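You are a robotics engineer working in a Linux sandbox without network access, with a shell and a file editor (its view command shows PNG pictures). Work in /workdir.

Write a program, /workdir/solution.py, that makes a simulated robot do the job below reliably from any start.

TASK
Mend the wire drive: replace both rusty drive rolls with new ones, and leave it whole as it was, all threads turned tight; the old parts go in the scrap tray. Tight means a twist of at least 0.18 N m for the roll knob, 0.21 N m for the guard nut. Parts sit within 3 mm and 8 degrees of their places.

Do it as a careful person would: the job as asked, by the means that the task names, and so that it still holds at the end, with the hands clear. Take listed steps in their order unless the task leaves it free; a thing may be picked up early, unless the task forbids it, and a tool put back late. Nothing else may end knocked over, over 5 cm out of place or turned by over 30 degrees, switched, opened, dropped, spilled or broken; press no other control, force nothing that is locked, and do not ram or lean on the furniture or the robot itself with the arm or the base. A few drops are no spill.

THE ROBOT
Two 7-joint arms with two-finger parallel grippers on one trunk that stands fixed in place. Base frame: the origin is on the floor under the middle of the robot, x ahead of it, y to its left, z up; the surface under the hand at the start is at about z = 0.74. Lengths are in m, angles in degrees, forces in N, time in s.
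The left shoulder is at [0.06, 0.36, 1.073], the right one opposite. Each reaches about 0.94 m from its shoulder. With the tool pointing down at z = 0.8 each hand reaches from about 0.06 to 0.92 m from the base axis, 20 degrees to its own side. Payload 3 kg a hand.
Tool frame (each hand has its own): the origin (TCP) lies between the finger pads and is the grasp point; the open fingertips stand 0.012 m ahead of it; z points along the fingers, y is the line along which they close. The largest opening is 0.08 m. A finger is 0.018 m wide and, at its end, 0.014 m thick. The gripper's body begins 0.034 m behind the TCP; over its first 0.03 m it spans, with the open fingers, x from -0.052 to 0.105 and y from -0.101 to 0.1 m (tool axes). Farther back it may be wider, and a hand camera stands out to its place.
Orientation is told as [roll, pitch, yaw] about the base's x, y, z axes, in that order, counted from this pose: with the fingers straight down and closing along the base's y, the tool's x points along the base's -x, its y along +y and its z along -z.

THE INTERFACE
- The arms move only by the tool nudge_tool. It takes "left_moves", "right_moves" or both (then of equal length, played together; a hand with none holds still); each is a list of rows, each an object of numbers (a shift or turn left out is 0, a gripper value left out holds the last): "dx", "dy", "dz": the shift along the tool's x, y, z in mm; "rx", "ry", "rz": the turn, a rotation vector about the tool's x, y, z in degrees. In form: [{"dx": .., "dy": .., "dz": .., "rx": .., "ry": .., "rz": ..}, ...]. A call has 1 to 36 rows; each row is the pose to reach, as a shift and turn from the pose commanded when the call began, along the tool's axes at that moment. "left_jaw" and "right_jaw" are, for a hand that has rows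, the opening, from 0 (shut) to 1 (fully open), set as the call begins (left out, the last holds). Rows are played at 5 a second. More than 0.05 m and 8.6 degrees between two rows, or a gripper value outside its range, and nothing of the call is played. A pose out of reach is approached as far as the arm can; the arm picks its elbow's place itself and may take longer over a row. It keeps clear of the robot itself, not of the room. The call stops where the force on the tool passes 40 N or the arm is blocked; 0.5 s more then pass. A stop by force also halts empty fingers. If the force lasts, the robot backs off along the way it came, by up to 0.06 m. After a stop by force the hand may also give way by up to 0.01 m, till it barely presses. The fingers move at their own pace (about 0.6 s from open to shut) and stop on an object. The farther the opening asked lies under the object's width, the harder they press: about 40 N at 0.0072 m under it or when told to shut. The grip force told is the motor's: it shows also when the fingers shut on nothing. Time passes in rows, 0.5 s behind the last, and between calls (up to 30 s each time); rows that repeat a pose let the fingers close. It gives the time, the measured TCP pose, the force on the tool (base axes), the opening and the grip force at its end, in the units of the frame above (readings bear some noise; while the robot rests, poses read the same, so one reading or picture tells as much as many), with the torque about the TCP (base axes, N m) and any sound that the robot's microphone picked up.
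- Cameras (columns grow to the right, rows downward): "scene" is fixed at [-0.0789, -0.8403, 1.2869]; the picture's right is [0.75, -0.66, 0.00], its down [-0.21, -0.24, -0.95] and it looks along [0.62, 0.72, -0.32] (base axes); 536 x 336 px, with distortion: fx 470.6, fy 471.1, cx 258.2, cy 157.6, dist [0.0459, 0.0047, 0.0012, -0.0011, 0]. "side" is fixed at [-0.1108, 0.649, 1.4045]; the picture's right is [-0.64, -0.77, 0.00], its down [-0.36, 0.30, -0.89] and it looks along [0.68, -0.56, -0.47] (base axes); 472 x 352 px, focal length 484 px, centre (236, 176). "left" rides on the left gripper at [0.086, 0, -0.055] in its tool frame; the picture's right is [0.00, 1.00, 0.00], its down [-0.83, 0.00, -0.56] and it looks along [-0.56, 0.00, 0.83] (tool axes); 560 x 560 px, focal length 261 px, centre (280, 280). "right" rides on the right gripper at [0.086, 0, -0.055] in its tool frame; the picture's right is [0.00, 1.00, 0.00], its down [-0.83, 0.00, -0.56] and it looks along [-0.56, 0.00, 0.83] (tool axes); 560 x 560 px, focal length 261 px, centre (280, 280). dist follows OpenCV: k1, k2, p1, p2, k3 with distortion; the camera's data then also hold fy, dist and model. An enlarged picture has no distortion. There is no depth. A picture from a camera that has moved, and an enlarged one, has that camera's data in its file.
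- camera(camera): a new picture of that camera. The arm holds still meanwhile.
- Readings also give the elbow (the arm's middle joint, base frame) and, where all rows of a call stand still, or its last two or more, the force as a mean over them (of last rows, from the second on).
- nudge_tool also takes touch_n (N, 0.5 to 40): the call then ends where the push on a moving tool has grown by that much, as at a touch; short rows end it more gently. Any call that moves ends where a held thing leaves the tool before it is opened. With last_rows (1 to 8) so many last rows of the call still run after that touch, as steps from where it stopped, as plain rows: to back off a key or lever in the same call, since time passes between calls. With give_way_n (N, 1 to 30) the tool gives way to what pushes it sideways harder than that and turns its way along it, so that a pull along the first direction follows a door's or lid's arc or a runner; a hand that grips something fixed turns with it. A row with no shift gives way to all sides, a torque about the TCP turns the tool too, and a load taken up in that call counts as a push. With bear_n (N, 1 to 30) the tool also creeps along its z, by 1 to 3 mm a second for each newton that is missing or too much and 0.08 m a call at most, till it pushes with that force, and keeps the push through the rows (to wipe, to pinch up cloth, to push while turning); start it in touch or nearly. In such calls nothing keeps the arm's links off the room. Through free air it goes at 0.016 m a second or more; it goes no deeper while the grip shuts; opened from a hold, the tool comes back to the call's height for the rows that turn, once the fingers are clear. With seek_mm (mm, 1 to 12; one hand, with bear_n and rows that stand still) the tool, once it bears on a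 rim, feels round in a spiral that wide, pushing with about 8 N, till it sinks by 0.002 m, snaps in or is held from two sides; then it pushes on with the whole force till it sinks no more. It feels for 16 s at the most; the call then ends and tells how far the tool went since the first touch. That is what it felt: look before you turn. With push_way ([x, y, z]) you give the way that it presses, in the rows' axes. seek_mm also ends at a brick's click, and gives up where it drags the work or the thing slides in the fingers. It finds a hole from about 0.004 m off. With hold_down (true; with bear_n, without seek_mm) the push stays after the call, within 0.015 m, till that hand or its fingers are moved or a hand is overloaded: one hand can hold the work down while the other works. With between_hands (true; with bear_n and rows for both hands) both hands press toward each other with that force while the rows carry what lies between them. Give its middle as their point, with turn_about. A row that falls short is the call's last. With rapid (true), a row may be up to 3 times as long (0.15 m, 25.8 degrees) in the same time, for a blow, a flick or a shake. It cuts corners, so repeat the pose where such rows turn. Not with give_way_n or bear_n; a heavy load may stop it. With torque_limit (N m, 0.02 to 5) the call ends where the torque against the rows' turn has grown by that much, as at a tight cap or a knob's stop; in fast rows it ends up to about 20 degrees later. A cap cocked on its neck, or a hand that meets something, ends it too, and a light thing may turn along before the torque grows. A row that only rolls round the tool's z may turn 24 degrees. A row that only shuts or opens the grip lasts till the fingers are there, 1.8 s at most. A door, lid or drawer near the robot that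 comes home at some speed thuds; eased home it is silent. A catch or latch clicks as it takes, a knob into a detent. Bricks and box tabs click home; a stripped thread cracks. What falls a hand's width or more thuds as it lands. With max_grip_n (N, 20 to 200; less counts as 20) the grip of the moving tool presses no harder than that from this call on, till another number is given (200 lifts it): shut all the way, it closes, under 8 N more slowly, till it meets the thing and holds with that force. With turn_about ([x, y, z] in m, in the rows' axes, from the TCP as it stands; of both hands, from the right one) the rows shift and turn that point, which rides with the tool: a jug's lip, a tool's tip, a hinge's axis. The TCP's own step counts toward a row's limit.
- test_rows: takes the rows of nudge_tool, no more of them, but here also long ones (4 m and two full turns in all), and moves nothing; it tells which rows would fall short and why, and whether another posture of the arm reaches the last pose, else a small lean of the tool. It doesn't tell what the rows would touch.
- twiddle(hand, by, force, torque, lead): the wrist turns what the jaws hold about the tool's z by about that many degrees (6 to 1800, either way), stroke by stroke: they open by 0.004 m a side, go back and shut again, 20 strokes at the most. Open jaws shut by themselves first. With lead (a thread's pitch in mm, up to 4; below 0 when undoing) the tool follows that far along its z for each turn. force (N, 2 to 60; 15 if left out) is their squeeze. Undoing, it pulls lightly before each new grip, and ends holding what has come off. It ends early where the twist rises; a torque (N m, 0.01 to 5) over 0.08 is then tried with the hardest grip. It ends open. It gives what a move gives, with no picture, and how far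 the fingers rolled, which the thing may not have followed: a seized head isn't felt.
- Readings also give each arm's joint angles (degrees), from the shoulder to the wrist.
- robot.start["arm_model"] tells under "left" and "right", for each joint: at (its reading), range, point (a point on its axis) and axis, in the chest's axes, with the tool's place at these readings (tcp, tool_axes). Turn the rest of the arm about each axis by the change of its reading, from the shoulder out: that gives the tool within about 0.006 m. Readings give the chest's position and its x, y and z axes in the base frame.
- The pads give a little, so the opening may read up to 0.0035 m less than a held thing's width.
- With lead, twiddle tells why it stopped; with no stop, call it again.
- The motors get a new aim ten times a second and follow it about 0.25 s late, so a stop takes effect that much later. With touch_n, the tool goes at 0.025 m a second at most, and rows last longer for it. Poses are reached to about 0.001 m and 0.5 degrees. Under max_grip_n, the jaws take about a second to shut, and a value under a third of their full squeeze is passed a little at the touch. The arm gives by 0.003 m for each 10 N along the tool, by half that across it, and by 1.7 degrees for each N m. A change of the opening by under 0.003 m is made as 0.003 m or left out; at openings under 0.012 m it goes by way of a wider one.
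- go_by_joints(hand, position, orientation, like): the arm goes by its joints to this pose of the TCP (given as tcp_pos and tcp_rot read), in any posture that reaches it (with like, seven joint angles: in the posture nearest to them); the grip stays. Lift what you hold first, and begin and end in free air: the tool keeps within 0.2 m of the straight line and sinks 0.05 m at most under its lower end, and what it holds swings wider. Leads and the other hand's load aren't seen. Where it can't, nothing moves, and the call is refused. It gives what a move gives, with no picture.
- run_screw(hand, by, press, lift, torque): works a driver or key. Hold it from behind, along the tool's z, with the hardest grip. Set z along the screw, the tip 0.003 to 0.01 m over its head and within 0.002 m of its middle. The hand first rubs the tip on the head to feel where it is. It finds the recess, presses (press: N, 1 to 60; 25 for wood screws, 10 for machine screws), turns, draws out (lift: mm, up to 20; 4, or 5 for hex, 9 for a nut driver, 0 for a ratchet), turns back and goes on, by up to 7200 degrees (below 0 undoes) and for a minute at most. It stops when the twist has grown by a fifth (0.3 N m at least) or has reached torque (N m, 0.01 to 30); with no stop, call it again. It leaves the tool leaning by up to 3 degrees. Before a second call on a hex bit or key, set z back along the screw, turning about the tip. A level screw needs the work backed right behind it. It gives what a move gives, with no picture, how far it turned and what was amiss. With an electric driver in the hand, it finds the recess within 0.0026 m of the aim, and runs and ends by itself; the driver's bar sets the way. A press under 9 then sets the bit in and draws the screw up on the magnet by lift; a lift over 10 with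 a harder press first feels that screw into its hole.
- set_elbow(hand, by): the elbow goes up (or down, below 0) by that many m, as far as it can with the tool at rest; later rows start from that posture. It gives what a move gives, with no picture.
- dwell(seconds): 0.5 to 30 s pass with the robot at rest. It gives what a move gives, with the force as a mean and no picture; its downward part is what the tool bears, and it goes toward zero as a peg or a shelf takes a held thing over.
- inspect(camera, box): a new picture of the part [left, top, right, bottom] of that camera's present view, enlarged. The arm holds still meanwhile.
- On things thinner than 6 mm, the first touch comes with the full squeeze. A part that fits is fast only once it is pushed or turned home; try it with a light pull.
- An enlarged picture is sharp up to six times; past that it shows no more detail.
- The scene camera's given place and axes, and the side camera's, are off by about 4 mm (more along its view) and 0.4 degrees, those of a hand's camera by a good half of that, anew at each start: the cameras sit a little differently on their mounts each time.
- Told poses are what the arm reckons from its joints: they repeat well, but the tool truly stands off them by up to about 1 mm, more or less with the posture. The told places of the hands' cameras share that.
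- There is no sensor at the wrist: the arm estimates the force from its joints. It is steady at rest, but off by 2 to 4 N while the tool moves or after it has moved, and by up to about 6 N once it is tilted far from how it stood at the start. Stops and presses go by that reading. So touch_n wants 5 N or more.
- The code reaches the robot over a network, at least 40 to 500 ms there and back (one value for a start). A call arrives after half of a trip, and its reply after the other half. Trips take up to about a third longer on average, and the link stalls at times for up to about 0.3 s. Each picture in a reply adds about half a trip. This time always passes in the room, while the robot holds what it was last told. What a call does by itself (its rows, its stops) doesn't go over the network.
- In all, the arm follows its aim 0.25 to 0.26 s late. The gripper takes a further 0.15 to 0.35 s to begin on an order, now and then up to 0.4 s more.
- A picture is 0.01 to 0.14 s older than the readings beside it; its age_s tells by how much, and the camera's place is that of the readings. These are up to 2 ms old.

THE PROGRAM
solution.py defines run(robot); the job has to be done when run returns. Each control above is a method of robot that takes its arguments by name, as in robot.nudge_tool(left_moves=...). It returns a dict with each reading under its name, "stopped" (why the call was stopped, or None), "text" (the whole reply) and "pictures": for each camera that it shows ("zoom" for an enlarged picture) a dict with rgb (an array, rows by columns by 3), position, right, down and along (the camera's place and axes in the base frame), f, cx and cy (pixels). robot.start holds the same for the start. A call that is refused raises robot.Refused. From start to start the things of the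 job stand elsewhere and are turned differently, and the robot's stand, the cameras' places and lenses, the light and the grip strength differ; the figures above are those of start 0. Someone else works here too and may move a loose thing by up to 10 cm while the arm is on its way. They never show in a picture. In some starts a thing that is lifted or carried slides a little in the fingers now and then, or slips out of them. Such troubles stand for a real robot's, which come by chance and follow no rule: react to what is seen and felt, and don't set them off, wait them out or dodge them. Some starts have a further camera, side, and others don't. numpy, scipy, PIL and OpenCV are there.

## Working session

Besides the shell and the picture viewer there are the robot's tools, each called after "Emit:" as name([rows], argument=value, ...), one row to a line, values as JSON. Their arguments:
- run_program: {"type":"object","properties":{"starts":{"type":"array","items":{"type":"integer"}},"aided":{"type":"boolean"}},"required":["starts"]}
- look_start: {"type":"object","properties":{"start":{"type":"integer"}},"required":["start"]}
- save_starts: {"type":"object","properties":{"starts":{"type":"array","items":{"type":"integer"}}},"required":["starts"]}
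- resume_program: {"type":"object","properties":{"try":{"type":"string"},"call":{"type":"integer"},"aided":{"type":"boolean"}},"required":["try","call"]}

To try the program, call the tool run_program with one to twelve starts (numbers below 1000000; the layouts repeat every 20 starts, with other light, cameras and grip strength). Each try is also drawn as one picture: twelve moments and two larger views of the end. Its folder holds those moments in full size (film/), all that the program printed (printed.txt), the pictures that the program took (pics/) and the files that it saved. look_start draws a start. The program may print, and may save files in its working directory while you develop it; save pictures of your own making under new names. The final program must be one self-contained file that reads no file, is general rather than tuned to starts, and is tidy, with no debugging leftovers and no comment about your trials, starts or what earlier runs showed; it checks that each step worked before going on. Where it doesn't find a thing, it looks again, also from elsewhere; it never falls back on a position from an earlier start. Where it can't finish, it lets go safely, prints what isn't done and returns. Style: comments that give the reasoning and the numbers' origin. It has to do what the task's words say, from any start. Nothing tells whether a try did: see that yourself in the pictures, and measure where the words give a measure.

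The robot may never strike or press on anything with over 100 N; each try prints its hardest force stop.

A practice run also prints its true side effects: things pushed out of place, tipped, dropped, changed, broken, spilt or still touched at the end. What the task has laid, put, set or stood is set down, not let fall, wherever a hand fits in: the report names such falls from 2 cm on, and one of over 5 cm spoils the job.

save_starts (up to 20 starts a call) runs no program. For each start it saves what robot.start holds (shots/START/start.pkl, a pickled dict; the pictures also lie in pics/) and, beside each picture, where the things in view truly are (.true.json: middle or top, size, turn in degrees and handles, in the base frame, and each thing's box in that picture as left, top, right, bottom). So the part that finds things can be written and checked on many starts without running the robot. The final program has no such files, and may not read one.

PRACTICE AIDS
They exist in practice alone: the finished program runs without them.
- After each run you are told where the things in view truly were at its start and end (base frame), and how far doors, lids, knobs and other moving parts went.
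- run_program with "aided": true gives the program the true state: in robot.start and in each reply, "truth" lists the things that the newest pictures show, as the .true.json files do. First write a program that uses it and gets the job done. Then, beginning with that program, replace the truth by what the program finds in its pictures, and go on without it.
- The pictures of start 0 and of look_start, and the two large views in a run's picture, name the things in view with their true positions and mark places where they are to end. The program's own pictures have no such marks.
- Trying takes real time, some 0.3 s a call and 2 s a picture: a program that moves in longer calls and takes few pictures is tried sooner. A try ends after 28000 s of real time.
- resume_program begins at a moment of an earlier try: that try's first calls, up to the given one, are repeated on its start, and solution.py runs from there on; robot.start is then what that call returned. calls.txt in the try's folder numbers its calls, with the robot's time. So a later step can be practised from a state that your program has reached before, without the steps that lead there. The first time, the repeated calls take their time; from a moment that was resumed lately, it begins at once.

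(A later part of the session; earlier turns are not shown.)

```bash
cd /workdir; sed -n 1250,1700p main.py
```

```text
                arm.rise(POST_TOP)
        raise Unfinished(f"the {part.kind.name} could not be put in its place")

    # ------------------------------------------------------------ threads

    def stroke_ends(self, stud):
        """Yaws at which an undoing stroke begins and ends. On a knob the fingers would
        meet the post beyond 60 degrees from across the drive; the nut stands free."""
        sweep = 60 if stud.fastener.kind is KNOB else 80
        middle = self.cross_yaw(stud.arm)
        return max(middle - sweep, stud.arm.yaws[0]), min(middle + sweep, stud.arm.yaws[1])

    def swing_back(self, stud, z, yaw):
        """Open by 4 mm a side and roll back for a new grip (a rolling row may turn 24)."""
        arm, point = stud.arm, at(stud.xy, z)
        arm.held = None
        wait = [(point, (0, 0, arm.yaw))] * 2
        count = int(np.ceil(abs(yaw - arm.yaw) / 21))
        roll = [(point, (0, 0, angle)) for angle in np.linspace(arm.yaw, yaw, count + 1)[1:]]
        if arm.play(wait + roll, stud.fastener.kind.width + 0.008):
            raise Blocked(f"the fingers met something at the {stud.name}")
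        arm.trim(0.4)

    def lifts_off(self, arm, z):
        """Pull 5 mm above z. On its thread the part stays and the arm gives, with about 15 N."""
        arm.play(arm.line(at(arm.aim, z + 0.005)) * 2)
        return arm.position[2] > z + 0.003

    def unscrew(self, stud):
        """Turn the nut or knob off its stud and lift it away."""
        arm, part = stud.arm, stud.fastener
        kind = part.kind
        begin, end = self.stroke_ends(stud)
        lead = kind.pitch * (end - begin) / 360
        z = part.top + kind.grip
        if not self.close_on(arm, part, begin, kind.width + 0.010):
            raise Blocked(f"the {kind.name} on the {stud.name} could not be gripped")
        stud.xy, turns, part.lost = part.xy, 0.0, True
        # Twice the thread's length leaves room for slipping pads.
        while turns < 2 * THREAD_TURNS:
            first = None
            if turns < 0.8:
                arm.shut()
                first = arm.position[:2], arm.measured_yaw
            # The stroke ends in a light pull, which lifts the part once it is free.
            poses = arm.line(at(stud.xy, z + lead + 0.003), end, turn_step=21)
            arm.play(arm.stay(2) + poses, 0.0, max_grip_n=GRIP)
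            if not arm.grips(kind.width):
                raise Dropped(f"the {kind.name} on the {stud.name} is no longer in the fingers")
            turns += (end - begin) / 360
            z += lead
            if arm.position[2] > z + 0.0015 and self.lifts_off(arm, z + 0.002):
                break
            if first:
                # The gripped part pulls the hand onto its axis along the closing line;
                # two such lines cross on the axis, in the arm's own reckoning.
                ways = np.array([unit(first[1] + 90), unit(arm.measured_yaw + 90)])
                if abs(np.linalg.det(ways)) > 0.5:
                    stud.xy = np.linalg.solve(ways, [ways[0] @ first[0], ways[1] @ arm.position[:2]])
            self.swing_back(stud, z, begin)
        else:
            raise Unfinished(f"the {kind.name} does not come off the {stud.name}")
        arm.take(part)
        print(f"The {kind.name} came off the {stud.name} after {turns:.1f} turns.")

    def thread_on(self, stud):
        """Set the held nut or knob on its stud and run it down; tells whether it is home."""
        arm, part = stud.arm, stud.fastener
        kind = part.kind
        end, begin = self.stroke_ends(stud)
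        lead = kind.pitch * (begin - end) / 360
        seated = stud.seat + kind.height + kind.grip
        z = seated + THREAD_TURNS * kind.pitch
        if not self.slide_on(arm, stud.xy, begin, z):
            return False
        z = arm.position[2]
        arm.play(arm.line(at(stud.xy, z - lead - 0.001), end, turn_step=15))
        z -= lead
        if self.lifts_off(arm, z):
            arm.move(at(arm.aim, TRAVEL), step=0.02)
            return False
        turns, part.xy, part.lost = (begin - end) / 360, stud.xy, True
        while turns < 2 * THREAD_TURNS:
            self.swing_back(stud, z, begin)
            z = max(z - lead, seated)
            # Near the seat go slowly: a stop comes 0.25 s late, and there the twist grows by
            # 0.015 N m a degree. Limits under 0.3 N m would trip on the reading's noise.
            near = turns + (begin - end) / 360 > THREAD_TURNS - 0.2
            poses = arm.line(at(stud.xy, z - 0.0005), end, turn_step=8 if near else 21)
            stopped = arm.play(arm.stay(2) + poses, 0.0, max_grip_n=GRIP,
                               torque_limit=0.3 if near else 0.45)
            turns += (begin - arm.measured_yaw) / 360
            if (stopped or turns > THREAD_TURNS + 0.2) and self.tighten(stud, z):
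                break
        else:
            raise Unfinished(f"the {kind.name} on the {stud.name} does not get tight")
        part.foot, part.loose, part.lost = stud.seat, False, False
        print(f"turns {turns:.2f}")
        if turns < THREAD_TURNS - 1:
            print(f"The {kind.name} binds after only {turns:.1f} turns; starting it again.")
            part.foot = z - kind.grip - kind.height
            self.unscrew(stud)
            return False
        arm.rise(part.top)
        return True

    def tighten(self, stud, z):
        """Turn on in small steps till the measured twist is enough; False if it isn't."""
        arm, kind = stud.arm, stud.fastener.kind
        end, begin = self.stroke_ends(stud)
        point = at(stud.xy, z)
        self.swing_back(stud, z, begin)
        # The reading's offset depends on the way the joints last turned: take it turning on.
        arm.play(arm.line(point, begin - 6))
        rest = arm.read("wrist_torque")[2]
        arm.shut()
        # One reading scatters by 0.08 N m, so the twist is the mean of four, and the aim
        # lies 0.2 N m over the task's figure. If the pads slip first, half that margin will do.
        readings, twist = [], 0.0
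        while arm.yaw - 3 > end and twist < kind.tight + 0.2:
            arm.play(arm.line(point, arm.yaw - 3))
            readings.append(arm.read("wrist_torque")[2] - rest)
            twist = max(twist, sum(readings[-4:]) / 4)
            if len(readings) == 6 and twist < 0.08:     # it still runs free
                break
        arm.open(kind.width + 0.008)
        print("readings", np.round(readings, 2))
        if twist < kind.tight + 0.1:
            return False
        print(f"The {kind.name} on the {stud.name} is tight: {twist:.2f} N m.")
        return True

    # ------------------------------------------------------------ fitting

    def slide_on(self, arm, xy, yaw, z):
        """Lower the held part over a stud till the TCP is at z; tells whether it got there."""
        # The stud's tip stands at most 23 mm over the foot of a part that is in its place.
        reach_in = 0.003 if arm.held.kind.pitch else 0.023 if arm.held.kind is NEW_ROLL else 0.015
        arm.travel(xy, z + reach_in + 0.012, yaw)
        # If two fresh grips look no better, the light is the likelier cause: go on by feel.
        if not self.sits_straight(arm) and arm.held.fresh_grips < 2:
            print(f"The {arm.held.kind.name} does not look straight in the fingers; taking a fresh grip.")
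            arm.held.fresh_grips += 1
            return False
        if arm.held.kind is NEW_ROLL:       # the shafts' flats are square to the drive
            print("turn", round(yaw, 1), round(nearest_turn(self.along - self.gripped_turn, 90, yaw), 1))
            yaw = nearest_turn(self.along - self.gripped_turn, 90, yaw)
        above = at(xy, z + reach_in + 0.003)
        arm.move(above, yaw, step=0.005)
        arm.settle(above)
        arm.lower(z - 0.005)
        if arm.position[2] > z + 0.0018:        # it stands on the rim: feel for the hole
            arm.play(arm.stay(2), bear_n=8, seek_mm=3)
            if arm.position[2] > z + 0.0018:
                arm.lower(z - 0.005)
        if abs(arm.position[2] - z) < 0.0025:
            return True
        arm.move(at(arm.aim, z + reach_in + 0.012), step=0.005)
        return False

    def fit_part(self, arm, part, stud, yaw, foot):
        """Put the held roll or guard over a stud and let go of it."""
        kind = part.kind
        if not self.slide_on(arm, stud.xy, yaw, foot + kind.height + kind.grip):
            return False
        arm.open(kind.width + (0.020 if kind is GUARD else 0.008))
        part.xy, part.foot, part.loose = stud.xy, foot, False
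        arm.rise(part.top)
        return True

    def lift_off(self, arm, part, stud):
        """Take hold of a roll or the guard where it sits on its stud."""
        part.xy = stud.xy
        if not self.close_on(arm, part, self.cross_yaw(arm), part.kind.width + 0.012):
            raise Blocked(f"the {part.kind.name} on the {stud.name} could not be gripped")
        arm.take(part)
        self.gripped_turn = 0.0

    def view_tray(self, arm):
        """Update the tray's place from above it; gives the middles of the rolls in it."""
        for height in (0.03, 0.03, 0.15, 0.15):
            expected = self.tray
            arm.travel(arm.within_reach(expected, EASY_REACH), TRAVEL + height, self.cross_yaw(arm))
            picture = arm.look()
            trays = spot_trays(picture, expected, 0.3)
            if trays:
                self.tray, self.tray_direction = min(trays, key=lambda tray: distance(tray[0], expected))
                if distance(self.tray, expected) < 0.02:
                    return [xy for xy in spot_parts(picture, OLD_ROLL, self.tray, 0.1, TRAY_FLOOR, None)
                            if self.in_tray(xy)]
        raise Unfinished("the scrap tray is not to be found")

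    def lay_in_tray(self, arm):
        """Lay the held roll in the tray, beside any that is there; tells whether it lies there."""
        roll = arm.held
        there = self.view_tray(arm)
        others = [other for other in self.old_rolls if other is not roll and other.foot == TRAY_FLOOR]
        for other, xy in zip(others, there):
            other.xy = xy
        # The floor measures 126 by 106 mm; a roll keeps 7 mm from the walls.
        places = self.tray + turned(np.mgrid[-0.036:0.037:0.006, -0.026:0.027:0.0065].reshape(2, -1).T,
                                    self.tray_direction)
        gaps = np.min([np.linalg.norm(places - other.xy, axis=1) for other in others] + [np.ones(len(places))], 0)
        hand, room = hand_points(OLD_ROLL.width, OLD_ROLL.width + 0.010), self.room(roll)
        points = np.insert(places, 2, TRAY_FLOOR + arm.hang(UPRIGHT), axis=1)[:, None]
        best = (-np.inf,)
        for yaw in np.arange(nearest_turn(self.tray_direction, 10, arm.yaws[0] + 5), arm.yaws[1], 10):
            merit = (10 * np.minimum(gaps, 0.048) + np.minimum(room(points + hand @ tool_axes((0, 0, yaw)).T), 0.008)
                     - 0.02 * arm.stretch(places) - 1e-5 * abs(yaw - arm.yaw) - (arm.stretch(places) > REACH))
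            best = max(best, (merit.max(), tuple(places[merit.argmax()]), yaw))
        if best[0] < 0 or not self.set_down(arm, np.array(best[1]), best[2], TRAY_FLOOR):
            return False
        if len(self.view_tray(arm)) > len(there):
            return True
        return self.in_tray(self.locate(roll)[0][:2])

    # ------------------------------------------------------------ the steps

    def take_off(self, part, stud):
        """Take a nut, a knob or the guard off its stud and set it on the bench."""
        def step():
            if part is self.guard and not part.loose:
                self.lift_off(stud.arm, part, stud)
            elif not part.loose:
                if not self.measure(stud.arm, part, self.cross_yaw(stud.arm)):
                    return False
                self.unscrew(stud)
            if self.active.held:
                self.set_aside(self.active)
            return True
        self.persist(part, step)

    def scrap_roll(self, shaft, roll):
        def step():
            arm = self.arm_for(roll.xy, self.tray)
            if not roll.loose:
                self.lift_off(arm if arm.stretch(shaft.xy) < REACH else shaft.arm, roll, shaft)
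            if self.active.held and self.active is not arm:
                self.set_aside(self.active, arm)
            if not arm.held:
                self.pick_up(arm, roll)
            return self.lay_in_tray(arm)
        try:
            self.persist(roll, step)
        except Unfinished:      # if it has fallen into the tray and can't be got at, it may stay
            if self.active.held or not self.in_tray(self.locate(roll)[0][:2]):
                raise
        roll.loose = False

    def fit_roll(self, shaft):
        # The nearest roll, unless the other one spares passing a roll from arm to arm.
        def passes(roll, shaft):
            return int(self.arm_for(roll.xy, shaft.xy).stretch(roll.xy) > REACH)

        def cost(roll):
            others = [(r, s) for r in self.new_rolls if r.loose and r is not roll
                      for s in self.shafts if s is not shaft]
            return passes(roll, shaft) + sum(passes(*other) for other in others) + distance(roll.xy, shaft.xy)
        roll = min((roll for roll in self.new_rolls if roll.loose), key=cost)

        def step():
            arm = self.arm_for(roll.xy, shaft.xy)
            self.pick_up(arm, roll)
            yaw = nearest_turn(self.along - self.gripped_turn, 90, self.cross_yaw(arm))
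            return self.fit_part(arm, roll, shaft, yaw, ROLL_SEAT)
        self.persist(roll, step)

    def fit_guard(self):
        arm = self.post.arm

        def step():
            self.pick_up(arm, self.guard)
            if not self.fit_part(arm, self.guard, self.post, self.cross_yaw(arm), DECK):
                return False
            self.guard.direction = self.along
            return True
        self.persist(self.guard, step)

    def fit_fastener(self, stud):
        def step():
            self.pick_up(stud.arm, stud.fastener)
            return self.thread_on(stud)
        self.persist(stud.fastener, step)

    def steps(self):
        """(what, how) in order: the leaflet backward, then forward."""
        steps = [("take off the guard nut", lambda: self.take_off(self.post.fastener, self.post)),
                 ("take off the guard", lambda: self.take_off(self.guard, self.post))]
        for i, name in enumerate(("left", "right")):
            steps.append((f"take off the {name} knob",
                          lambda i=i: self.take_off(self.shafts[i].fastener, self.shafts[i])))
            steps.append((f"scrap the {name} rusty roll",
                          lambda i=i: self.scrap_roll(self.shafts[i], self.old_rolls[i])))
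        for i, name in ((1, "right"), (0, "left")):
            steps.append((f"fit the {name} new roll", lambda i=i: self.fit_roll(self.shafts[i])))
        for i, name in enumerate(("left", "right")):
            steps.append((f"screw on the {name} knob", lambda i=i: self.fit_fastener(self.shafts[i])))
        return [("find the parts", self.survey), *steps, ("put back the guard", self.fit_guard),
                ("screw on the guard nut", lambda: self.fit_fastener(self.post))]

    def stand_clear(self):
        """Set down whatever is still held and take both hands away."""
        for arm in self.arms:
            try:
                if arm.held:
                    self.set_aside(arm)
            except (Unfinished, self.robot.Refused) as trouble:
                print(f"The {arm.side} hand could not set its part down: {trouble}")
            try:
                if arm.read("grasp_force") > 5:
                    arm.open(arm.read("opening") + 0.008)
                arm.held = None
                self.rest(arm)
            except (Unfinished, self.robot.Refused) as trouble:
                print(f"The {arm.side} hand could not draw back: {trouble}")


def run(robot):
    job = Job(robot)
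    steps = job.steps()
    try:
        while steps:
            steps[0][1]()
            print("Done:", steps.pop(0)[0])
    except (Unfinished, robot.Refused) as trouble:
        print(f"Stopped: {trouble}.")
        print("Not done:", "; ".join(what for what, _ in steps))
    job.stand_clear()
```

```bash
cd /workdir; cat main.py dev/footer.py > solution.py; cat dev/footer.py; cat dev/lg.sh dev/st.sh; ls dev
```

```text
# ---- development only
_run=run
class _Proxy:
    def __init__(s,robot):
        s._r=robot; s.start=robot.start; s.Refused=robot.Refused; s.n=0; s.f=open('log.txt','w'); s.t={}
        if 'left' not in s.start.get('pictures',{}) or 'right' not in s.start['pictures']:
            s.start=dict(robot.dwell(seconds=0.5)); s.start['pictures']={c:robot.camera(camera=c)['pictures'][c] for c in('left','right')}
    def __getattr__(s,name):
        fn=getattr(s._r,name)
        def call(**k):
            import inspect as I
            r=fn(**k); s.n+=1; s.last=r
            h='left' if ('left_moves' in k or k.get('camera')=='left') else 'right' if ('right_moves' in k or k.get('camera')=='right') else s.h
            s.h=h
            who='/'.join(f.function for f in I.stack()[1:5][::-1] if f.function not in('play','<lambda>'))
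            o={a:(round(b,3) if isinstance(b,float) else b) for a,b in k.items() if 'moves' not in a and a not in('camera','max_grip_n','seconds')}
            ex=[l for l in r['text'].split('\n') if not any(l.startswith(w) for w in ['left','right','chest','clock','stopped']) and 'times;' not in l]
            tr=''
            cur={}
            for t in r.get('truth',[]):
                if 'centre' in t and any(w in t['name'] for w in ['roll','guard','scrap']):
                    key=(t['name'],tuple(t['centre']),t['yaw'],t['tilt']); cur[key]=1
                    if key not in s.t: tr+=' <%s %s y%.0f t%s>'%(t['name'].replace(' drive','').replace(' ','_'),','.join('%.0f'%(1000*v) for v in t['centre']),t['yaw'],t['tilt'])
            s.t.update(cur)
            if 'clock' not in r:
                s.f.write('%d %s %s %s%s\n'%(s.n,h[0].upper(),who,name,tr)); s.f.flush(); return r
            s.f.write('%d %.0fs %s %s %s p%s r%s F%s Tz%.2f o%.1f/%.0f %s %s%s\n'%(s.n,r['clock'],h[0].upper(),who,o or '',','.join('%.1f'%(1000*v) for v in r[h+'_tcp_pos']),','.join('%.1f'%v for v in r[h+'_tcp_rot']),','.join('%.0f'%v for v in r[h+'_wrist_force']),r[h+'_wrist_torque'][2],1000*r[h+'_opening'],r[h+'_grasp_force'],('STOP['+r['stopped'][:400].replace('the commanded pose','cp').replace('the force on the tool changed by as much as was asked; cp now lies on the row\'s line, as far along as the tool got','touch')+']') if r['stopped'] else '',ex or '',tr)); s.f.flush()
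            return r
        return call
def run(robot):
    global print
    import builtins,time
    p=_Proxy(robot); t0=time.time()
    def print(*a):
        p.f.write('## '+' '.join(map(str,a))+'\n'); p.f.flush()
        if not str(a[0]).startswith(('Done','readings','turn','in_hand','fit','plan')) and 'came off' not in str(a[0]): builtins.print(*a)
    oc=Job.calibrate
    def cal(s,arm,part,yaw):
        r=oc(s,arm,part,yaw); p.f.write('## calib %s %s %s %s\n'%(arm.side,r,arm.camera_shift,part.xy)); return r
    Job.calibrate=cal
    om=Job.measure
    def me(s,arm,part,yaw):
        r=om(s,arm,part,yaw); p.f.write('## measure %s %s %s dir %.1f\n'%(part.kind.name,r,np.round(part.xy*1000,1),part.direction)); return r
    Job.measure=me
    ou=Job.unscrew
    def un(s,stud):
        r=ou(s,stud); p.f.write('## felt axis %s along %.2f\n'%(np.round(stud.xy*1000,1),s.along)); return r
    Job.unscrew=un
    try: _run(p)
    finally:
        Job.calibrate=oc; Job.measure=om; Job.unscrew=ou
        builtins.print('real',round(time.time()-t0))
#!/bin/bash
# usage: lg.sh run from to  (call numbers) ; drops plain strokes
awk -v a=${2:-0} -v b=${3:-99999} '{ if ($1 ~ /^[0-9]+$/) n=$1; if (n>=a && n<=b) print }' runs/$1*/log.txt | grep -v -E "swing_back|un/unscrew \{" | sed -e "s/'//g" -e 's/left_jaw: /j/; s/right_jaw: /j/; s/stopped in row/row/; s/ (left hand)//; s/ (right hand)//' | cut -c1-${W:-200}
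#!/bin/bash
# usage: st.sh run from to : studies, plans and stops
awk -v a=${2:-0} -v b=${3:-99999} '{ if ($1 ~ /^[0-9]+$/) n=$1; if (n>=a && n<=b) print n": "$0 }' runs/$1/log.txt | grep -E "## (readings (study|THROW|FAIL)|plan|Trying)|STOP|drag" | grep -v "touch\]" | sed -E 's/## readings //; s/array//g; s/  */ /g; s/np.float64//g; s/[0-9.]+s (\(|None)/\1/; s/[][(),]//g; s/\. / /g; s/'"'"'//g' | cut -c1-${W:-170}
base.py
cols.py
footer.py
lg.sh
main_v1.py
mask.py
mont.py
ortho.py
picof.py
st.sh
study.py
summ.py
t1.py
t2.py
t3.py
t_blue.py
t_blue2.py
t_col.py
t_fine.py
t_fit.py
t_ground.py
t_plan.py
t_survey.py
x_drag.py
x_drive.py
x_fall.py
x_flip.py
x_juggle.py
x_twist.py
```

Emit:
run_program(starts=[1,9,15,5,8,10,11,13], aided=true)

```text
start 1: the program ran to its end; ended at 923 s after 487 calls; force stops 0; side effects: none; picture: runs/029_start1/film.png
truly, at the start (base frame, m): new drive roll middle [0.598, 0.189, 0.747], turned 21.0 degrees; new drive roll middle [0.773, 0.145, 0.747], turned -171.0 degrees; roll guard middle [0.666, -0.005, 0.812], turned -90.0 degrees; guard nut middle [0.666, -0.005, 0.844], turned -90.0 degrees; rusty drive roll middle [0.666, 0.034, 0.803], turned -90.0 degrees; rusty drive roll middle [0.666, -0.044, 0.803], turned -90.0 degrees; scrap tray top [0.646, -0.23, 0.744], turned -90.0 degrees; star knob middle [0.596, -0.363, 0.753], turned -90.0 degrees; scrap tray middle [0.646, -0.23, 0.755], turned -90.0 degrees; stop pin middle [0.588, -0.436, 0.775], turned -90.0 degrees; stop pin middle [0.65, -0.436, 0.775], turned -90.0 degrees; star knob middle [0.686, -0.363, 0.753], turned -90.0 degrees; stop pin middle [0.588, -0.494, 0.775], turned -90.0 degrees; stop pin middle [0.712, -0.436, 0.775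], turned -90.0 degrees; stop pin middle [0.65, -0.494, 0.775], turned -90.0 degrees
truly, at the end (base frame, m): new drive roll middle [0.666, 0.034, 0.803], turned -1.0 degrees; new drive roll middle [0.666, -0.044, 0.803], turned -91.0 degrees; roll guard middle [0.666, -0.005, 0.812], turned -90.0 degrees; guard nut middle [0.666, -0.005, 0.844], turned -52.0 degrees; rusty drive roll middle [0.634, -0.254, 0.751], turned -89.0 degrees; rusty drive roll middle [0.635, -0.203, 0.751], turned -89.0 degrees; scrap tray top [0.646, -0.23, 0.744], turned -90.0 degrees; stop pin middle [0.588, -0.436, 0.775], turned -90.0 degrees; stop pin middle [0.588, -0.494, 0.775], turned -90.0 degrees; stop pin middle [0.65, -0.436, 0.775], turned -90.0 degrees; stop pin middle [0.65, -0.494, 0.775], turned -90.0 degrees; star knob middle [0.596, -0.363, 0.753], turned -90.0 degrees; stop pin middle [0.712, -0.436, 0.775], turned -90.0 degrees; stop pin middle [0.712, -0.494, 0.775], turned -90.0 degrees; star knob middle [0.686, -0.363, 0.753], turned -90.0 degrees; long tube middle [0.681, -0.56, 0.752], turned -180.0 degrees
The roll knob on the left shaft is tight: 0.41 N m.
The roll knob on the right shaft is tight: 0.38 N m.
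The guard nut on the post is tight: 0.51 N m.
real 1004

start 9: the program ran to its end; ended at 1031 s after 487 calls; force stops 0; side effects: none; picture: runs/029_start9/film.png
truly, at the start (base frame, m): new drive roll middle [0.618, 0.184, 0.747], turned 31.0 degrees; new drive roll middle [0.814, 0.207, 0.747], turned 42.0 degrees; roll guard middle [0.766, -0.005, 0.812], turned -90.0 degrees; guard nut middle [0.766, -0.005, 0.844], turned -90.0 degrees; rusty drive roll middle [0.766, 0.034, 0.803], turned -90.0 degrees; rusty drive roll middle [0.766, -0.044, 0.803], turned -90.0 degrees; scrap tray top [0.746, -0.23, 0.744], turned -90.0 degrees; star knob middle [0.696, -0.363, 0.753], turned -90.0 degrees; scrap tray middle [0.746, -0.23, 0.755], turned -90.0 degrees; stop pin middle [0.688, -0.436, 0.775], turned -90.0 degrees; stop pin middle [0.75, -0.436, 0.775], turned -90.0 degrees; star knob middle [0.786, -0.363, 0.753], turned -90.0 degrees; stop pin middle [0.688, -0.494, 0.775], turned -90.0 degrees; stop pin middle [0.812, -0.436, 0.775], turned -90.0 degrees; stop pin middle [0.75, -0.494, 0.775], turned -90.0 degrees
truly, at the end (base frame, m): new drive roll middle [0.766, -0.043, 0.803], turned -1.0 degrees; new drive roll middle [0.766, 0.034, 0.803], turned -1.0 degrees; roll guard middle [0.766, -0.005, 0.812], turned -90.0 degrees; guard nut middle [0.766, -0.005, 0.844], turned -38.0 degrees; rusty drive roll middle [0.737, -0.255, 0.751], turned -89.0 degrees; rusty drive roll middle [0.737, -0.203, 0.751], turned -90.0 degrees; scrap tray top [0.746, -0.23, 0.744], turned -90.0 degrees; stop pin middle [0.688, -0.436, 0.775], turned -90.0 degrees; stop pin middle [0.688, -0.494, 0.775], turned -90.0 degrees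; star knob middle [0.696, -0.363, 0.753], turned -90.0 degrees; stop pin middle [0.75, -0.436, 0.775], turned -90.0 degrees; stop pin middle [0.75, -0.494, 0.775], turned -90.0 degrees
The roll knob on the left shaft is tight: 0.46 N m.
The roll knob on the right shaft is tight: 0.40 N m.
The guard nut on the post is tight: 0.46 N m.
real 1024

start 15: the program ran to its end; ended at 924 s after 474 calls; force stops 0; side effects: none; picture: runs/029_start15/film.png
truly, at the start (base frame, m): new drive roll middle [0.609, 0.141, 0.747], turned -108.0 degrees; new drive roll middle [0.775, 0.081, 0.747], turned -85.0 degrees; roll guard middle [0.666, -0.105, 0.812], turned -90.0 degrees; guard nut middle [0.666, -0.105, 0.844], turned -90.0 degrees; rusty drive roll middle [0.666, -0.066, 0.803], turned -90.0 degrees; rusty drive roll middle [0.666, -0.144, 0.803], turned -90.0 degrees; scrap tray top [0.532, -0.017, 0.744], turned 46.0 degrees; scrap tray middle [0.532, -0.017, 0.755], turned 46.0 degrees; star knob middle [0.596, -0.463, 0.753], turned -90.0 degrees
truly, at the end (base frame, m): new drive roll middle [0.667, -0.144, 0.803], turned -90.0 degrees; new drive roll middle [0.666, -0.066, 0.803], turned 180.0 degrees; roll guard middle [0.666, -0.105, 0.812], turned -90.0 degrees; guard nut middle [0.666, -0.105, 0.844], turned -44.0 degrees; rusty drive roll middle [0.513, -0.013, 0.751], turned -94.0 degrees; rusty drive roll middle [0.556, -0.037, 0.751], turned -64.0 degrees; scrap tray top [0.532, -0.017, 0.744], turned 46.0 degrees; stop pin middle [0.588, -0.536, 0.775], turned -90.0 degrees; star knob middle [0.596, -0.463, 0.753], turned -90.0 degrees; stop pin middle [0.588, -0.594, 0.775], turned -90.0 degrees; stop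 pin middle [0.65, -0.536, 0.775], turned -90.0 degrees; stop pin middle [0.65, -0.594, 0.775], turned -90.0 degrees; star knob middle [0.686, -0.463, 0.753], turned -90.0 degrees; stop pin middle [0.712, -0.536, 0.775], turned -90.0 degrees; stop pin middle [0.712, -0.594, 0.775], turned -90.0 degrees; stop pin middle [0.774, -0.536, 0.775], turned -90.0 degrees
The roll knob on the left shaft is tight: 0.40 N m.
The roll knob on the right shaft is tight: 0.39 N m.
The guard nut on the post is tight: 0.47 N m.
real 1007

start 5: the program ran to its end; ended at 955 s after 493 calls; force stops 0; side effects: none; picture: runs/029_start5/film.png
truly, at the start (base frame, m): new drive roll middle [0.614, 0.171, 0.747], turned -90.0 degrees; new drive roll middle [0.544, -0.016, 0.747], turned -119.0 degrees; roll guard middle [0.666, -0.055, 0.812], turned -90.0 degrees; guard nut middle [0.666, -0.055, 0.844], turned -90.0 degrees; rusty drive roll middle [0.666, -0.016, 0.803], turned -90.0 degrees; rusty drive roll middle [0.666, -0.094, 0.803], turned -90.0 degrees; scrap tray top [0.646, -0.28, 0.744], turned -90.0 degrees; scrap tray middle [0.646, -0.28, 0.755], turned -90.0 degrees; star knob middle [0.596, -0.413, 0.753], turned -90.0 degrees; stop pin middle [0.588, -0.486, 0.775], turned -90.0 degrees; star knob middle [0.686, -0.413, 0.753], turned -90.0 degrees; stop pin middle [0.65, -0.486, 0.775], turned -90.0 degrees; stop pin middle [0.588, -0.544, 0.775], turned -90.0 degrees; stop pin middle [0.712, -0.486, 0.775], turned -90.0 degrees; stop pin middle [0.65, -0.544, 0.775], turned -90.0 degrees; stop pin middle [0.774, -0.486, 0.775], turned -90.0 degrees
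truly, at the end (base frame, m): new drive roll middle [0.666, -0.016, 0.803], turned -1.0 degrees; new drive roll middle [0.666, -0.094, 0.803], turned 0.0 degrees; roll guard middle [0.666, -0.054, 0.812], turned -90.0 degrees; guard nut middle [0.666, -0.055, 0.844], turned -43.0 degrees; rusty drive roll middle [0.636, -0.303, 0.751], turned -90.0 degrees; rusty drive roll middle [0.636, -0.252, 0.751], turned -90.0 degrees; scrap tray top [0.646, -0.28, 0.744], turned -90.0 degrees; stop pin middle [0.588, -0.486, 0.775], turned -90.0 degrees; stop pin middle [0.588, -0.544, 0.775], turned -90.0 degrees; star knob middle [0.596, -0.413, 0.753], turned -90.0 degrees; stop pin middle [0.65, -0.486, 0.775], turned -90.0 degrees; stop pin middle [0.65, -0.544, 0.775], turned -90.0 degrees; stop pin middle [0.712, -0.486, 0.775], turned -90.0 degrees; star knob middle [0.686, -0.413, 0.753], turned -90.0 degrees; stop pin middle [0.712, -0.544, 0.775], turned -90.0 degrees; scrap tray middle [0.646, -0.28, 0.755], turned -90.0 degrees
The roll knob on the left shaft is tight: 0.38 N m.
The roll knob on the right shaft is tight: 0.40 N m.
The guard nut on the post is tight: 0.45 N m.
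real 960

start 8: the program ran to its end; ended at 931 s after 478 calls; force stops 0; side effects: none; picture: runs/029_start8/film.png
truly, at the start (base frame, m): new drive roll middle [0.647, 0.188, 0.747], turned 161.0 degrees; new drive roll middle [0.557, 0.049, 0.747], turned 100.0 degrees; roll guard middle [0.666, -0.005, 0.812], turned -90.0 degrees; guard nut middle [0.666, -0.005, 0.844], turned -90.0 degrees; rusty drive roll middle [0.666, 0.034, 0.803], turned -90.0 degrees; rusty drive roll middle [0.666, -0.044, 0.803], turned -90.0 degrees; scrap tray top [0.646, -0.23, 0.744], turned -90.0 degrees; wire drive leaflet middle [0.922, 0.078, 0.873], turned -91.0 degrees; scrap tray middle [0.646, -0.23, 0.755], turned -90.0 degrees; star knob middle [0.596, -0.363, 0.753], turned -90.0 degrees; stop pin middle [0.588, -0.436, 0.775], turned -90.0 degrees
truly, at the end (base frame, m): new drive roll middle [0.666, 0.035, 0.803], turned 179.0 degrees; new drive roll middle [0.666, -0.044, 0.803], turned 180.0 degrees; roll guard middle [0.665, -0.005, 0.812], turned -90.0 degrees; guard nut middle [0.666, -0.005, 0.844], turned -34.0 degrees; rusty drive roll middle [0.635, -0.255, 0.751], turned -90.0 degrees; rusty drive roll middle [0.634, -0.202, 0.751], turned -90.0 degrees; scrap tray top [0.646, -0.23, 0.744], turned -90.0 degrees; stop pin middle [0.588, -0.436, 0.775], turned -90.0 degrees; stop pin middle [0.588, -0.494, 0.775], turned -90.0 degrees; stop pin middle [0.65, -0.436, 0.775], turned -90.0 degrees; stop pin middle [0.65, -0.494, 0.775], turned -90.0 degrees; star knob middle [0.596, -0.363, 0.753], turned -90.0 degrees; stop pin middle [0.712, -0.436, 0.775], turned -90.0 degrees; stop pin middle [0.712, -0.494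, 0.775], turned -90.0 degrees; star knob middle [0.686, -0.363, 0.753], turned -90.0 degrees; long tube middle [0.681, -0.56, 0.752], turned -180.0 degrees
The roll knob on the left shaft is tight: 0.46 N m.
The roll knob on the right shaft is tight: 0.43 N m.
The guard nut on the post is tight: 0.44 N m.
real 1029

start 10: the program ran to its end; ended at 941 s after 483 calls; force stops 0; side effects: none; picture: runs/029_start10/film.png
truly, at the start (base frame, m): new drive roll middle [0.67, 0.137, 0.747], turned 31.0 degrees; new drive roll middle [0.51, -0.061, 0.747], turned 21.0 degrees; roll guard middle [0.716, -0.055, 0.812], turned -90.0 degrees; guard nut middle [0.716, -0.055, 0.844], turned -90.0 degrees; rusty drive roll middle [0.716, -0.016, 0.803], turned -90.0 degrees; rusty drive roll middle [0.716, -0.094, 0.803], turned -90.0 degrees; scrap tray top [0.696, -0.28, 0.744], turned -90.0 degrees; star knob middle [0.646, -0.413, 0.753], turned -90.0 degrees; stop pin middle [0.638, -0.486, 0.775], turned -90.0 degrees; scrap tray middle [0.696, -0.28, 0.755], turned -90.0 degrees; stop pin middle [0.638, -0.544, 0.775], turned -90.0 degrees; stop pin middle [0.7, -0.486, 0.775], turned -90.0 degrees; star knob middle [0.736, -0.413, 0.753], turned -90.0 degrees; wire drive leaflet middle [0.984, 0.007, 0.873], turned -89.0 degrees
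truly, at the end (base frame, m): new drive roll middle [0.716, -0.016, 0.803], turned -1.0 degrees; new drive roll middle [0.716, -0.093, 0.803], turned -1.0 degrees; roll guard middle [0.715, -0.056, 0.812], turned -90.0 degrees; guard nut middle [0.716, -0.055, 0.844], turned -50.0 degrees; rusty drive roll middle [0.685, -0.305, 0.751], turned -90.0 degrees; rusty drive roll middle [0.686, -0.254, 0.751], turned -89.0 degrees; scrap tray top [0.696, -0.28, 0.744], turned -90.0 degrees; stop pin middle [0.638, -0.486, 0.775], turned -90.0 degrees; stop pin middle [0.638, -0.544, 0.775], turned -90.0 degrees; star knob middle [0.646, -0.413, 0.753], turned -90.0 degrees; stop pin middle [0.7, -0.486, 0.775], turned -90.0 degrees; stop pin middle [0.7, -0.544, 0.775], turned -90.0 degrees; star knob middle [0.736, -0.413, 0.753], turned -90.0 degrees; stop pin middle [0.762, -0.486, 0.775], turned -90.0 degrees; stop pin middle [0.762, -0.544, 0.775], turned -90.0 degrees; scrap tray middle [0.696, -0.28, 0.755], turned -90.0 degrees
The roll knob on the left shaft is tight: 0.49 N m.
The roll knob on the right shaft is tight: 0.40 N m.
The guard nut on the post is tight: 0.51 N m.
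real 959

start 11: the program ran to its end; ended at 1170 s after 528 calls; force stops 0; side effects: none; picture: runs/029_start11/film.png
truly, at the start (base frame, m): new drive roll middle [0.578, -0.023, 0.747], turned -92.0 degrees; new drive roll middle [0.688, 0.297, 0.747], turned -54.0 degrees; roll guard middle [0.666, 0.095, 0.812], turned -90.0 degrees; guard nut middle [0.666, 0.095, 0.844], turned -90.0 degrees; rusty drive roll middle [0.666, 0.134, 0.803], turned -90.0 degrees; rusty drive roll middle [0.666, 0.056, 0.803], turned -90.0 degrees; scrap tray top [0.646, -0.13, 0.744], turned -90.0 degrees; star knob middle [0.596, -0.263, 0.753], turned -90.0 degrees; scrap tray middle [0.646, -0.13, 0.755], turned -90.0 degrees; stop pin middle [0.588, -0.336, 0.775], turned -90.0 degrees; star knob middle [0.686, -0.263, 0.753], turned -90.0 degrees; stop pin middle [0.65, -0.336, 0.775], turned -90.0 degrees; stop pin middle [0.712, -0.336, 0.775], turned -90.0 degrees; stop pin middle [0.588, -0.394, 0.775], turned -90.0 degrees; stop pin middle [0.65, -0.394, 0.775], turned -90.0 degrees; stop pin middle [0.774, -0.336, 0.775], turned -90.0 degrees
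truly, at the end (base frame, m): new drive roll middle [0.666, 0.056, 0.803], turned 91.0 degrees; new drive roll middle [0.666, 0.134, 0.803], turned -89.0 degrees; roll guard middle [0.667, 0.095, 0.812], turned -90.0 degrees; guard nut middle [0.666, 0.095, 0.844], turned -54.0 degrees; rusty drive roll middle [0.638, -0.153, 0.751], turned -95.0 degrees; rusty drive roll middle [0.638, -0.101, 0.751], turned -92.0 degrees; scrap tray top [0.646, -0.13, 0.744], turned -90.0 degrees; stop pin middle [0.588, -0.394, 0.775], turned -90.0 degrees; stop pin middle [0.588, -0.336, 0.775], turned -90.0 degrees; stop pin middle [0.65, -0.394, 0.775], turned -90.0 degrees; stop pin middle [0.65, -0.336, 0.775], turned -90.0 degrees; star knob middle [0.596, -0.263, 0.753], turned -90.0 degrees; long tube middle [0.681, -0.46, 0.752], turned -180.0 degrees; stop pin middle [0.712, -0.394, 0.775], turned -90.0 degrees; stop pin middle [0.712, -0.336, 0.775], turned -90.0 degrees; star knob middle [0.686, -0.263, 0.753], turned -90.0 degrees
Trying again, for the roll knob slipped out of the left hand.
The roll knob on the left shaft is tight: 0.41 N m.
The roll knob on the right shaft is tight: 0.43 N m.
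The guard nut on the post is tight: 0.52 N m.
real 1156

start 13: the program ran to its end; ended at 519 s after 252 calls; force stops 0; side effects: none; picture: runs/029_start13/film.png
truly, at the start (base frame, m): new drive roll middle [0.701, 0.139, 0.747], turned -50.0 degrees; new drive roll middle [0.623, 0.067, 0.747], turned 82.0 degrees; roll guard middle [0.716, -0.105, 0.812], turned -90.0 degrees; guard nut middle [0.716, -0.105, 0.844], turned -90.0 degrees; rusty drive roll middle [0.716, -0.066, 0.803], turned -90.0 degrees; rusty drive roll middle [0.716, -0.144, 0.803], turned -90.0 degrees; scrap tray top [0.696, -0.33, 0.744], turned -90.0 degrees; star knob middle [0.646, -0.463, 0.753], turned -90.0 degrees; scrap tray middle [0.696, -0.33, 0.755], turned -90.0 degrees; stop pin middle [0.638, -0.536, 0.775], turned -90.0 degrees; stop pin middle [0.7, -0.536, 0.775], turned -90.0 degrees; star knob middle [0.736, -0.463, 0.753], turned -90.0 degrees; stop pin middle [0.638, -0.594, 0.775], turned -90.0 degrees; stop pin middle [0.7, -0.594, 0.775], turned -90.0 degrees; stop pin middle [0.762, -0.536, 0.775], turned -90.0 degrees
truly, at the end (base frame, m): new drive roll middle [0.701, 0.139, 0.747], turned -50.0 degrees; new drive roll middle [0.44, -0.038, 0.747], turned 83.0 degrees; roll guard middle [0.55, -0.25, 0.762], turned -90.0 degrees; roll knob middle [0.549, -0.03, 0.748], turned -49.0 degrees; roll knob middle [0.48, -0.12, 0.748], turned -44.0 degrees; guard nut middle [0.561, -0.109, 0.75], turned -85.0 degrees; rusty drive roll middle [0.685, -0.355, 0.751], turned -90.0 degrees; rusty drive roll middle [0.685, -0.303, 0.751], turned -90.0 degrees; scrap tray top [0.696, -0.33, 0.744], turned -90.0 degrees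; stop pin middle [0.638, -0.536, 0.775], turned -90.0 degrees; star knob middle [0.646, -0.463, 0.753], turned -90.0 degrees; stop pin middle [0.638, -0.594, 0.775], turned -90.0 degrees; stop pin middle [0.7, -0.536, 0.775], turned -90.0 degrees; stop pin middle [0.7, -0.594, 0.775], turned -90.0 degrees; scrap tray middle [0.696, -0.33, 0.755], turned -90.0 degrees; star knob middle [0.736, -0.463, 0.753], turned -90.0 degrees
The new roll does not look straight in the fingers; taking a fresh grip.
Stopped: the new roll could not be set down.
Not done: fit the right new roll; fit the left new roll; screw on the left knob; screw on the right knob; put back the guard; screw on the guard nut
The right hand could not set its part down: the new roll slipped out of the right hand
real 604
```

```bash
cd /workdir; W=260 dev/lg.sh 029_start13 205 260
```

```text
205 R step/lay_in_tray/view_tray/look camera <rusty_roll 697,-329,922 y-90 t0>
206 433s R travel/move/<genexpr>  p684.6,-302.3,900.7 r0.1,0.1,90.1 F-0,2,0 Tz0.07 o39.3/34   <rusty_roll 685,-302,893 y-90 t0>
207 434s R travel/move/<genexpr>  p684.6,-302.4,806.7 r0.1,0.1,90.1 F-0,1,-0 Tz0.00 o39.3/33   <rusty_roll 685,-303,799 y-90 t0>
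208 439s R set_down/lower/feel {touch_n: 6} p684.6,-302.8,759.1 r-0.2,-0.1,90.0 F-0,0,1 Tz-0.13 o39.3/34 STOP[row 18: touch]  <rusty_roll 685,-303,751 y-90 t0>
209 440s R lay_in_tray/set_down/open {j0.625} p684.6,-302.8,759.1 r-0.2,-0.1,90.0 F-0,0,1 Tz-0.13 o50.2/0  
210 442s R rise/move/<genexpr>  p684.1,-302.0,799.9 r-0.2,-0.1,90.0 F-1,1,1 Tz-0.02 o50.2/0  
211 443s R travel/move/<genexpr>  p684.3,-302.5,900.0 r-0.2,-0.1,90.1 F0,1,1 Tz-0.11 o50.2/0  
212 445s R travel/move/<genexpr>  p696.4,-328.5,930.0 r0.2,0.2,90.0 F1,1,0 Tz0.08 o50.2/0  
213 R step/lay_in_tray/view_tray/look camera
## Done: scrap the right rusty roll
214 448s R travel/move/<genexpr> {j0.7} p625.3,67.6,900.6 r0.0,-0.1,89.9 F-2,1,1 Tz-0.02 o56.3/0  
215 450s R travel/move/<genexpr> {j0.7} p624.7,67.0,854.5 r0.0,-0.1,89.9 F0,1,0 Tz0.01 o56.3/0  
216 R me/measure/sight/look inspect
## measure new roll True [622.9  66.8] dir -7.8
217 451s R travel/move/<genexpr>  p624.7,66.8,900.2 r0.0,-0.2,89.9 F0,1,1 Tz0.06 o56.3/0  
218 453s R travel/move/<genexpr> {j0.7} p622.9,66.9,899.7 r0.1,-0.1,82.1 F0,0,2 Tz-0.10 o56.3/0  
219 454s R travel/move/<genexpr> {j0.7} p622.5,66.9,854.9 r0.1,-0.1,82.2 F-1,0,1 Tz0.14 o56.3/0  
220 455s R close_on/move/<genexpr>  p622.8,66.7,799.8 r0.1,-0.1,82.2 F0,1,-0 Tz-0.04 o56.3/0  
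221 459s R close_on/lower/feel {touch_n: 10} p622.8,66.8,754.9 r-0.2,0.3,82.2 F-0,1,1 Tz0.02 o56.3/0  
222 461s R pick_up/close_on/shut {j0.0} p622.8,66.7,755.0 r-0.2,0.3,82.2 F0,1,1 Tz0.00 o39.3/34  
223 463s R pick_up/move/<genexpr>  p623.4,66.4,784.0 r-0.2,0.3,82.2 F-0,0,-0 Tz-0.13 o39.3/34   <new_roll 623,67,776 y82 t0>
224 464s R travel/move/<genexpr>  p623.0,66.9,900.3 r-0.2,0.3,82.2 F-1,1,-1 Tz-0.02 o39.3/34   <new_roll 623,67,892 y82 t0>
225 466s R travel/move/<genexpr>  p716.6,-144.2,899.0 r0.3,-0.1,90.0 F-0,2,-1 Tz0.03 o39.3/34   <new_roll 716,-144,891 y90 t1>
226 468s R travel/move/<genexpr>  p716.8,-143.7,845.8 r0.2,-0.1,90.0 F-1,1,1 Tz-0.05 o39.3/33   <new_roll 717,-143,834 y86 t1>
227 R slide_on/sits_straight/look_at_held/look inspect
## in_hand [-4.8 -0.6]
## The new roll does not look straight in the fingers; taking a fresh grip.
228 470s R travel/move/<genexpr>  p715.9,-143.1,899.6 r0.1,-0.1,90.0 F-0,0,1 Tz0.01 o39.3/34   <new_roll 716,-143,888 y86 t1>
229 473s R travel/move/<genexpr>  p598.6,40.0,899.7 r-0.1,0.2,90.4 F0,1,0 Tz0.08 o38.9/33   <new_roll 599,40,882 y84 t0>
230 474s R travel/move/<genexpr>  p600.2,39.7,802.8 r-0.3,0.1,89.9 F-0,1,-0 Tz-0.07 o38.9/33   <new_roll 600,40,785 y83 t0>
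231 477s R set_down/lower/feel {touch_n: 6} p600.4,40.3,764.7 r-0.3,0.1,89.8 F0,2,1 Tz0.10 o38.9/33 STOP[row 11: touch]  <new_roll 600,41,747 y83 t0>
232 479s R set_down/move/<genexpr>  p599.6,39.9,809.4 r-0.3,0.1,89.8 F-1,1,-1 Tz0.04 o38.9/33   <new_roll 600,40,792 y83 t0>
233 481s R travel/move/<genexpr>  p599.9,39.4,899.4 r0.1,-0.1,90.2 F0,2,-1 Tz0.03 o38.9/32   <new_roll 600,40,882 y84 t0>
234 483s R travel/move/<genexpr>  p540.1,99.9,899.8 r0.1,-0.1,90.3 F-1,1,-0 Tz0.04 o38.9/33   <new_roll 540,101,882 y84 t0>
235 484s R travel/move/<genexpr>  p540.5,99.6,803.3 r0.0,-0.1,90.3 F-1,1,-0 Tz0.03 o38.9/33   <new_roll 541,100,786 y84 t0>
236 488s R set_down/lower/feel {touch_n: 6} p541.2,100.3,764.6 r0.0,-0.1,89.7 F-0,1,1 Tz0.10 o38.9/33 STOP[row 13: touch]  <new_roll 541,101,747 y83 t0>
237 489s R set_down/move/<genexpr>  p540.2,99.9,808.8 r0.1,-0.1,89.7 F-1,1,-1 Tz-0.02 o38.9/33   <new_roll 540,101,791 y83 t0>
238 491s R travel/move/<genexpr>  p539.7,100.2,900.0 r0.1,-0.1,89.8 F1,1,1 Tz0.06 o38.9/33   <new_roll 540,101,883 y83 t0>
239 493s R travel/move/<genexpr>  p480.5,39.7,899.4 r0.1,0.0,90.2 F1,1,-1 Tz0.08 o38.9/33   <new_roll 480,40,882 y84 t0>
240 494s R travel/move/<genexpr>  p479.8,39.1,803.4 r0.0,0.0,90.3 F0,-0,-1 Tz0.07 o38.9/32   <new_roll 480,40,786 y84 t0>
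241 498s R set_down/lower/feel {touch_n: 6} p480.5,39.8,764.4 r0.1,0.0,90.3 F0,0,2 Tz-0.04 o38.9/33 STOP[row 12: touch]  <new_roll 480,40,747 y84 t0>
242 499s R set_down/move/<genexpr>  p480.1,39.5,808.6 r-0.1,0.0,89.8 F-1,-1,-0 Tz0.02 o38.9/33   <new_roll 480,40,791 y83 t0>
243 502s R travel/move/<genexpr>  p480.6,40.4,899.9 r-0.1,-0.1,89.8 F-1,1,-1 Tz-0.03 o38.9/33   <new_roll 480,41,883 y83 t0>
244 503s R travel/move/<genexpr>  p440.1,-39.8,900.1 r0.0,0.0,90.3 F-1,0,-0 Tz0.00 o38.9/32   <new_roll 440,-39,883 y84 t0>
245 505s R travel/move/<genexpr>  p440.2,-40.7,803.0 r0.0,0.0,90.4 F0,0,-0 Tz0.03 o38.9/33   <new_roll 440,-40,786 y84 t0>
246 508s R set_down/lower/feel {touch_n: 6} p440.2,-40.5,764.2 r0.0,0.0,89.9 F-1,0,2 Tz0.09 o38.9/33 STOP[row 13: touch]  <new_roll 440,-40,747 y83 t0>
247 510s R set_down/move/<genexpr>  p440.2,-40.2,809.0 r0.0,0.0,89.9 F-0,1,-1 Tz0.02 o38.9/33   <new_roll 440,-40,792 y83 t0>
## Stopped: the new roll could not be set down.
## Not done: fit the right new roll; fit the left new roll; screw on the left knob; screw on the right knob; put back the guard; screw on the guard nut
248 511s L rise/move/<genexpr>  p451.4,450.0,1070.3 r0.0,0.0,0.1 F1,-0,1 Tz-0.01 o80.1/0  
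249 512s L rest/move/<genexpr>  p450.2,449.7,1070.1 r0.0,0.0,0.1 F1,0,0 Tz0.00 o80.1/0  
250 514s R travel/move/<genexpr>  p439.6,-40.2,892.4 r0.1,-0.1,89.9 F-1,2,1 Tz0.05 o29.2/0 STOP[row 3: the held thing left the tool; cp is now the measured one]  <new_roll 440,-38,747 y83 t0>
## The right hand could not set its part down: the new roll slipped out of the right hand
251 516s R rise/move/<genexpr>  p439.1,-40.2,950.3 r0.2,0.0,89.9 F0,1,1 Tz-0.17 o0.0/25  
252 519s R rest/move/<genexpr>  p450.1,-450.0,1070.4 r0.2,0.0,-0.1 F0,0,2 Tz0.02 o0.0/25  
```

```bash
cd /workdir; grep -h "in_hand" runs/029*/log.txt | sort | uniq -c | sort -k1nr | head -70 | awk '{printf "%s ", $0; if (NR%4==0) print ""}' | sed 's/## in_hand//g; s/  */ /g'; grep -n "Trying" runs/029*/log.txt
```

```text
 2 [ 0.9 -0.3] 2 [-0.4 0.2] 2 [-0.8 0.5] 2 [0.5 0.5] 
 1 [ 0.4 -0.6] 1 [ 0.8 -0.1] 1 [ 1. -0.1] 1 [ 1.4 -0.3] 
 1 [ 1.5 -0.3] 1 [ 1.6 -0.5] 1 [-0. 0.5] 1 [-0. -0.6] 
 1 [-0.1 0.4] 1 [-0.2 0.3] 1 [-0.3 -0.7] 1 [-0.4 0.1] 
 1 [-0.5 -0.1] 1 [-0.5 -0.3] 1 [-0.9 -0.3] 1 [-1. 0.5] 
 1 [-1. -0.4] 1 [-1.2 0.5] 1 [-1.3 -0.4] 1 [-1.4 0.5] 
 1 [-1.5 0.6] 1 [-1.9 0.5] 1 [-4.8 -0.6] 1 [0. 0.5] 
 1 [0.2 0.9] 1 [0.4 0.2] 1 [0.4 0.4] 1 [0.4 0.5] 
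 1 [0.6 0.2] 1 [0.7 0.8] 1 [1. 0.] 1 [1.5 0.3] 
 1 [1.6 0.3] 1 [1.7 0.2] 1 [2.2 0. ] runs/029_start11/log.txt:135:## Trying again, for the roll knob slipped out of the left hand.
```

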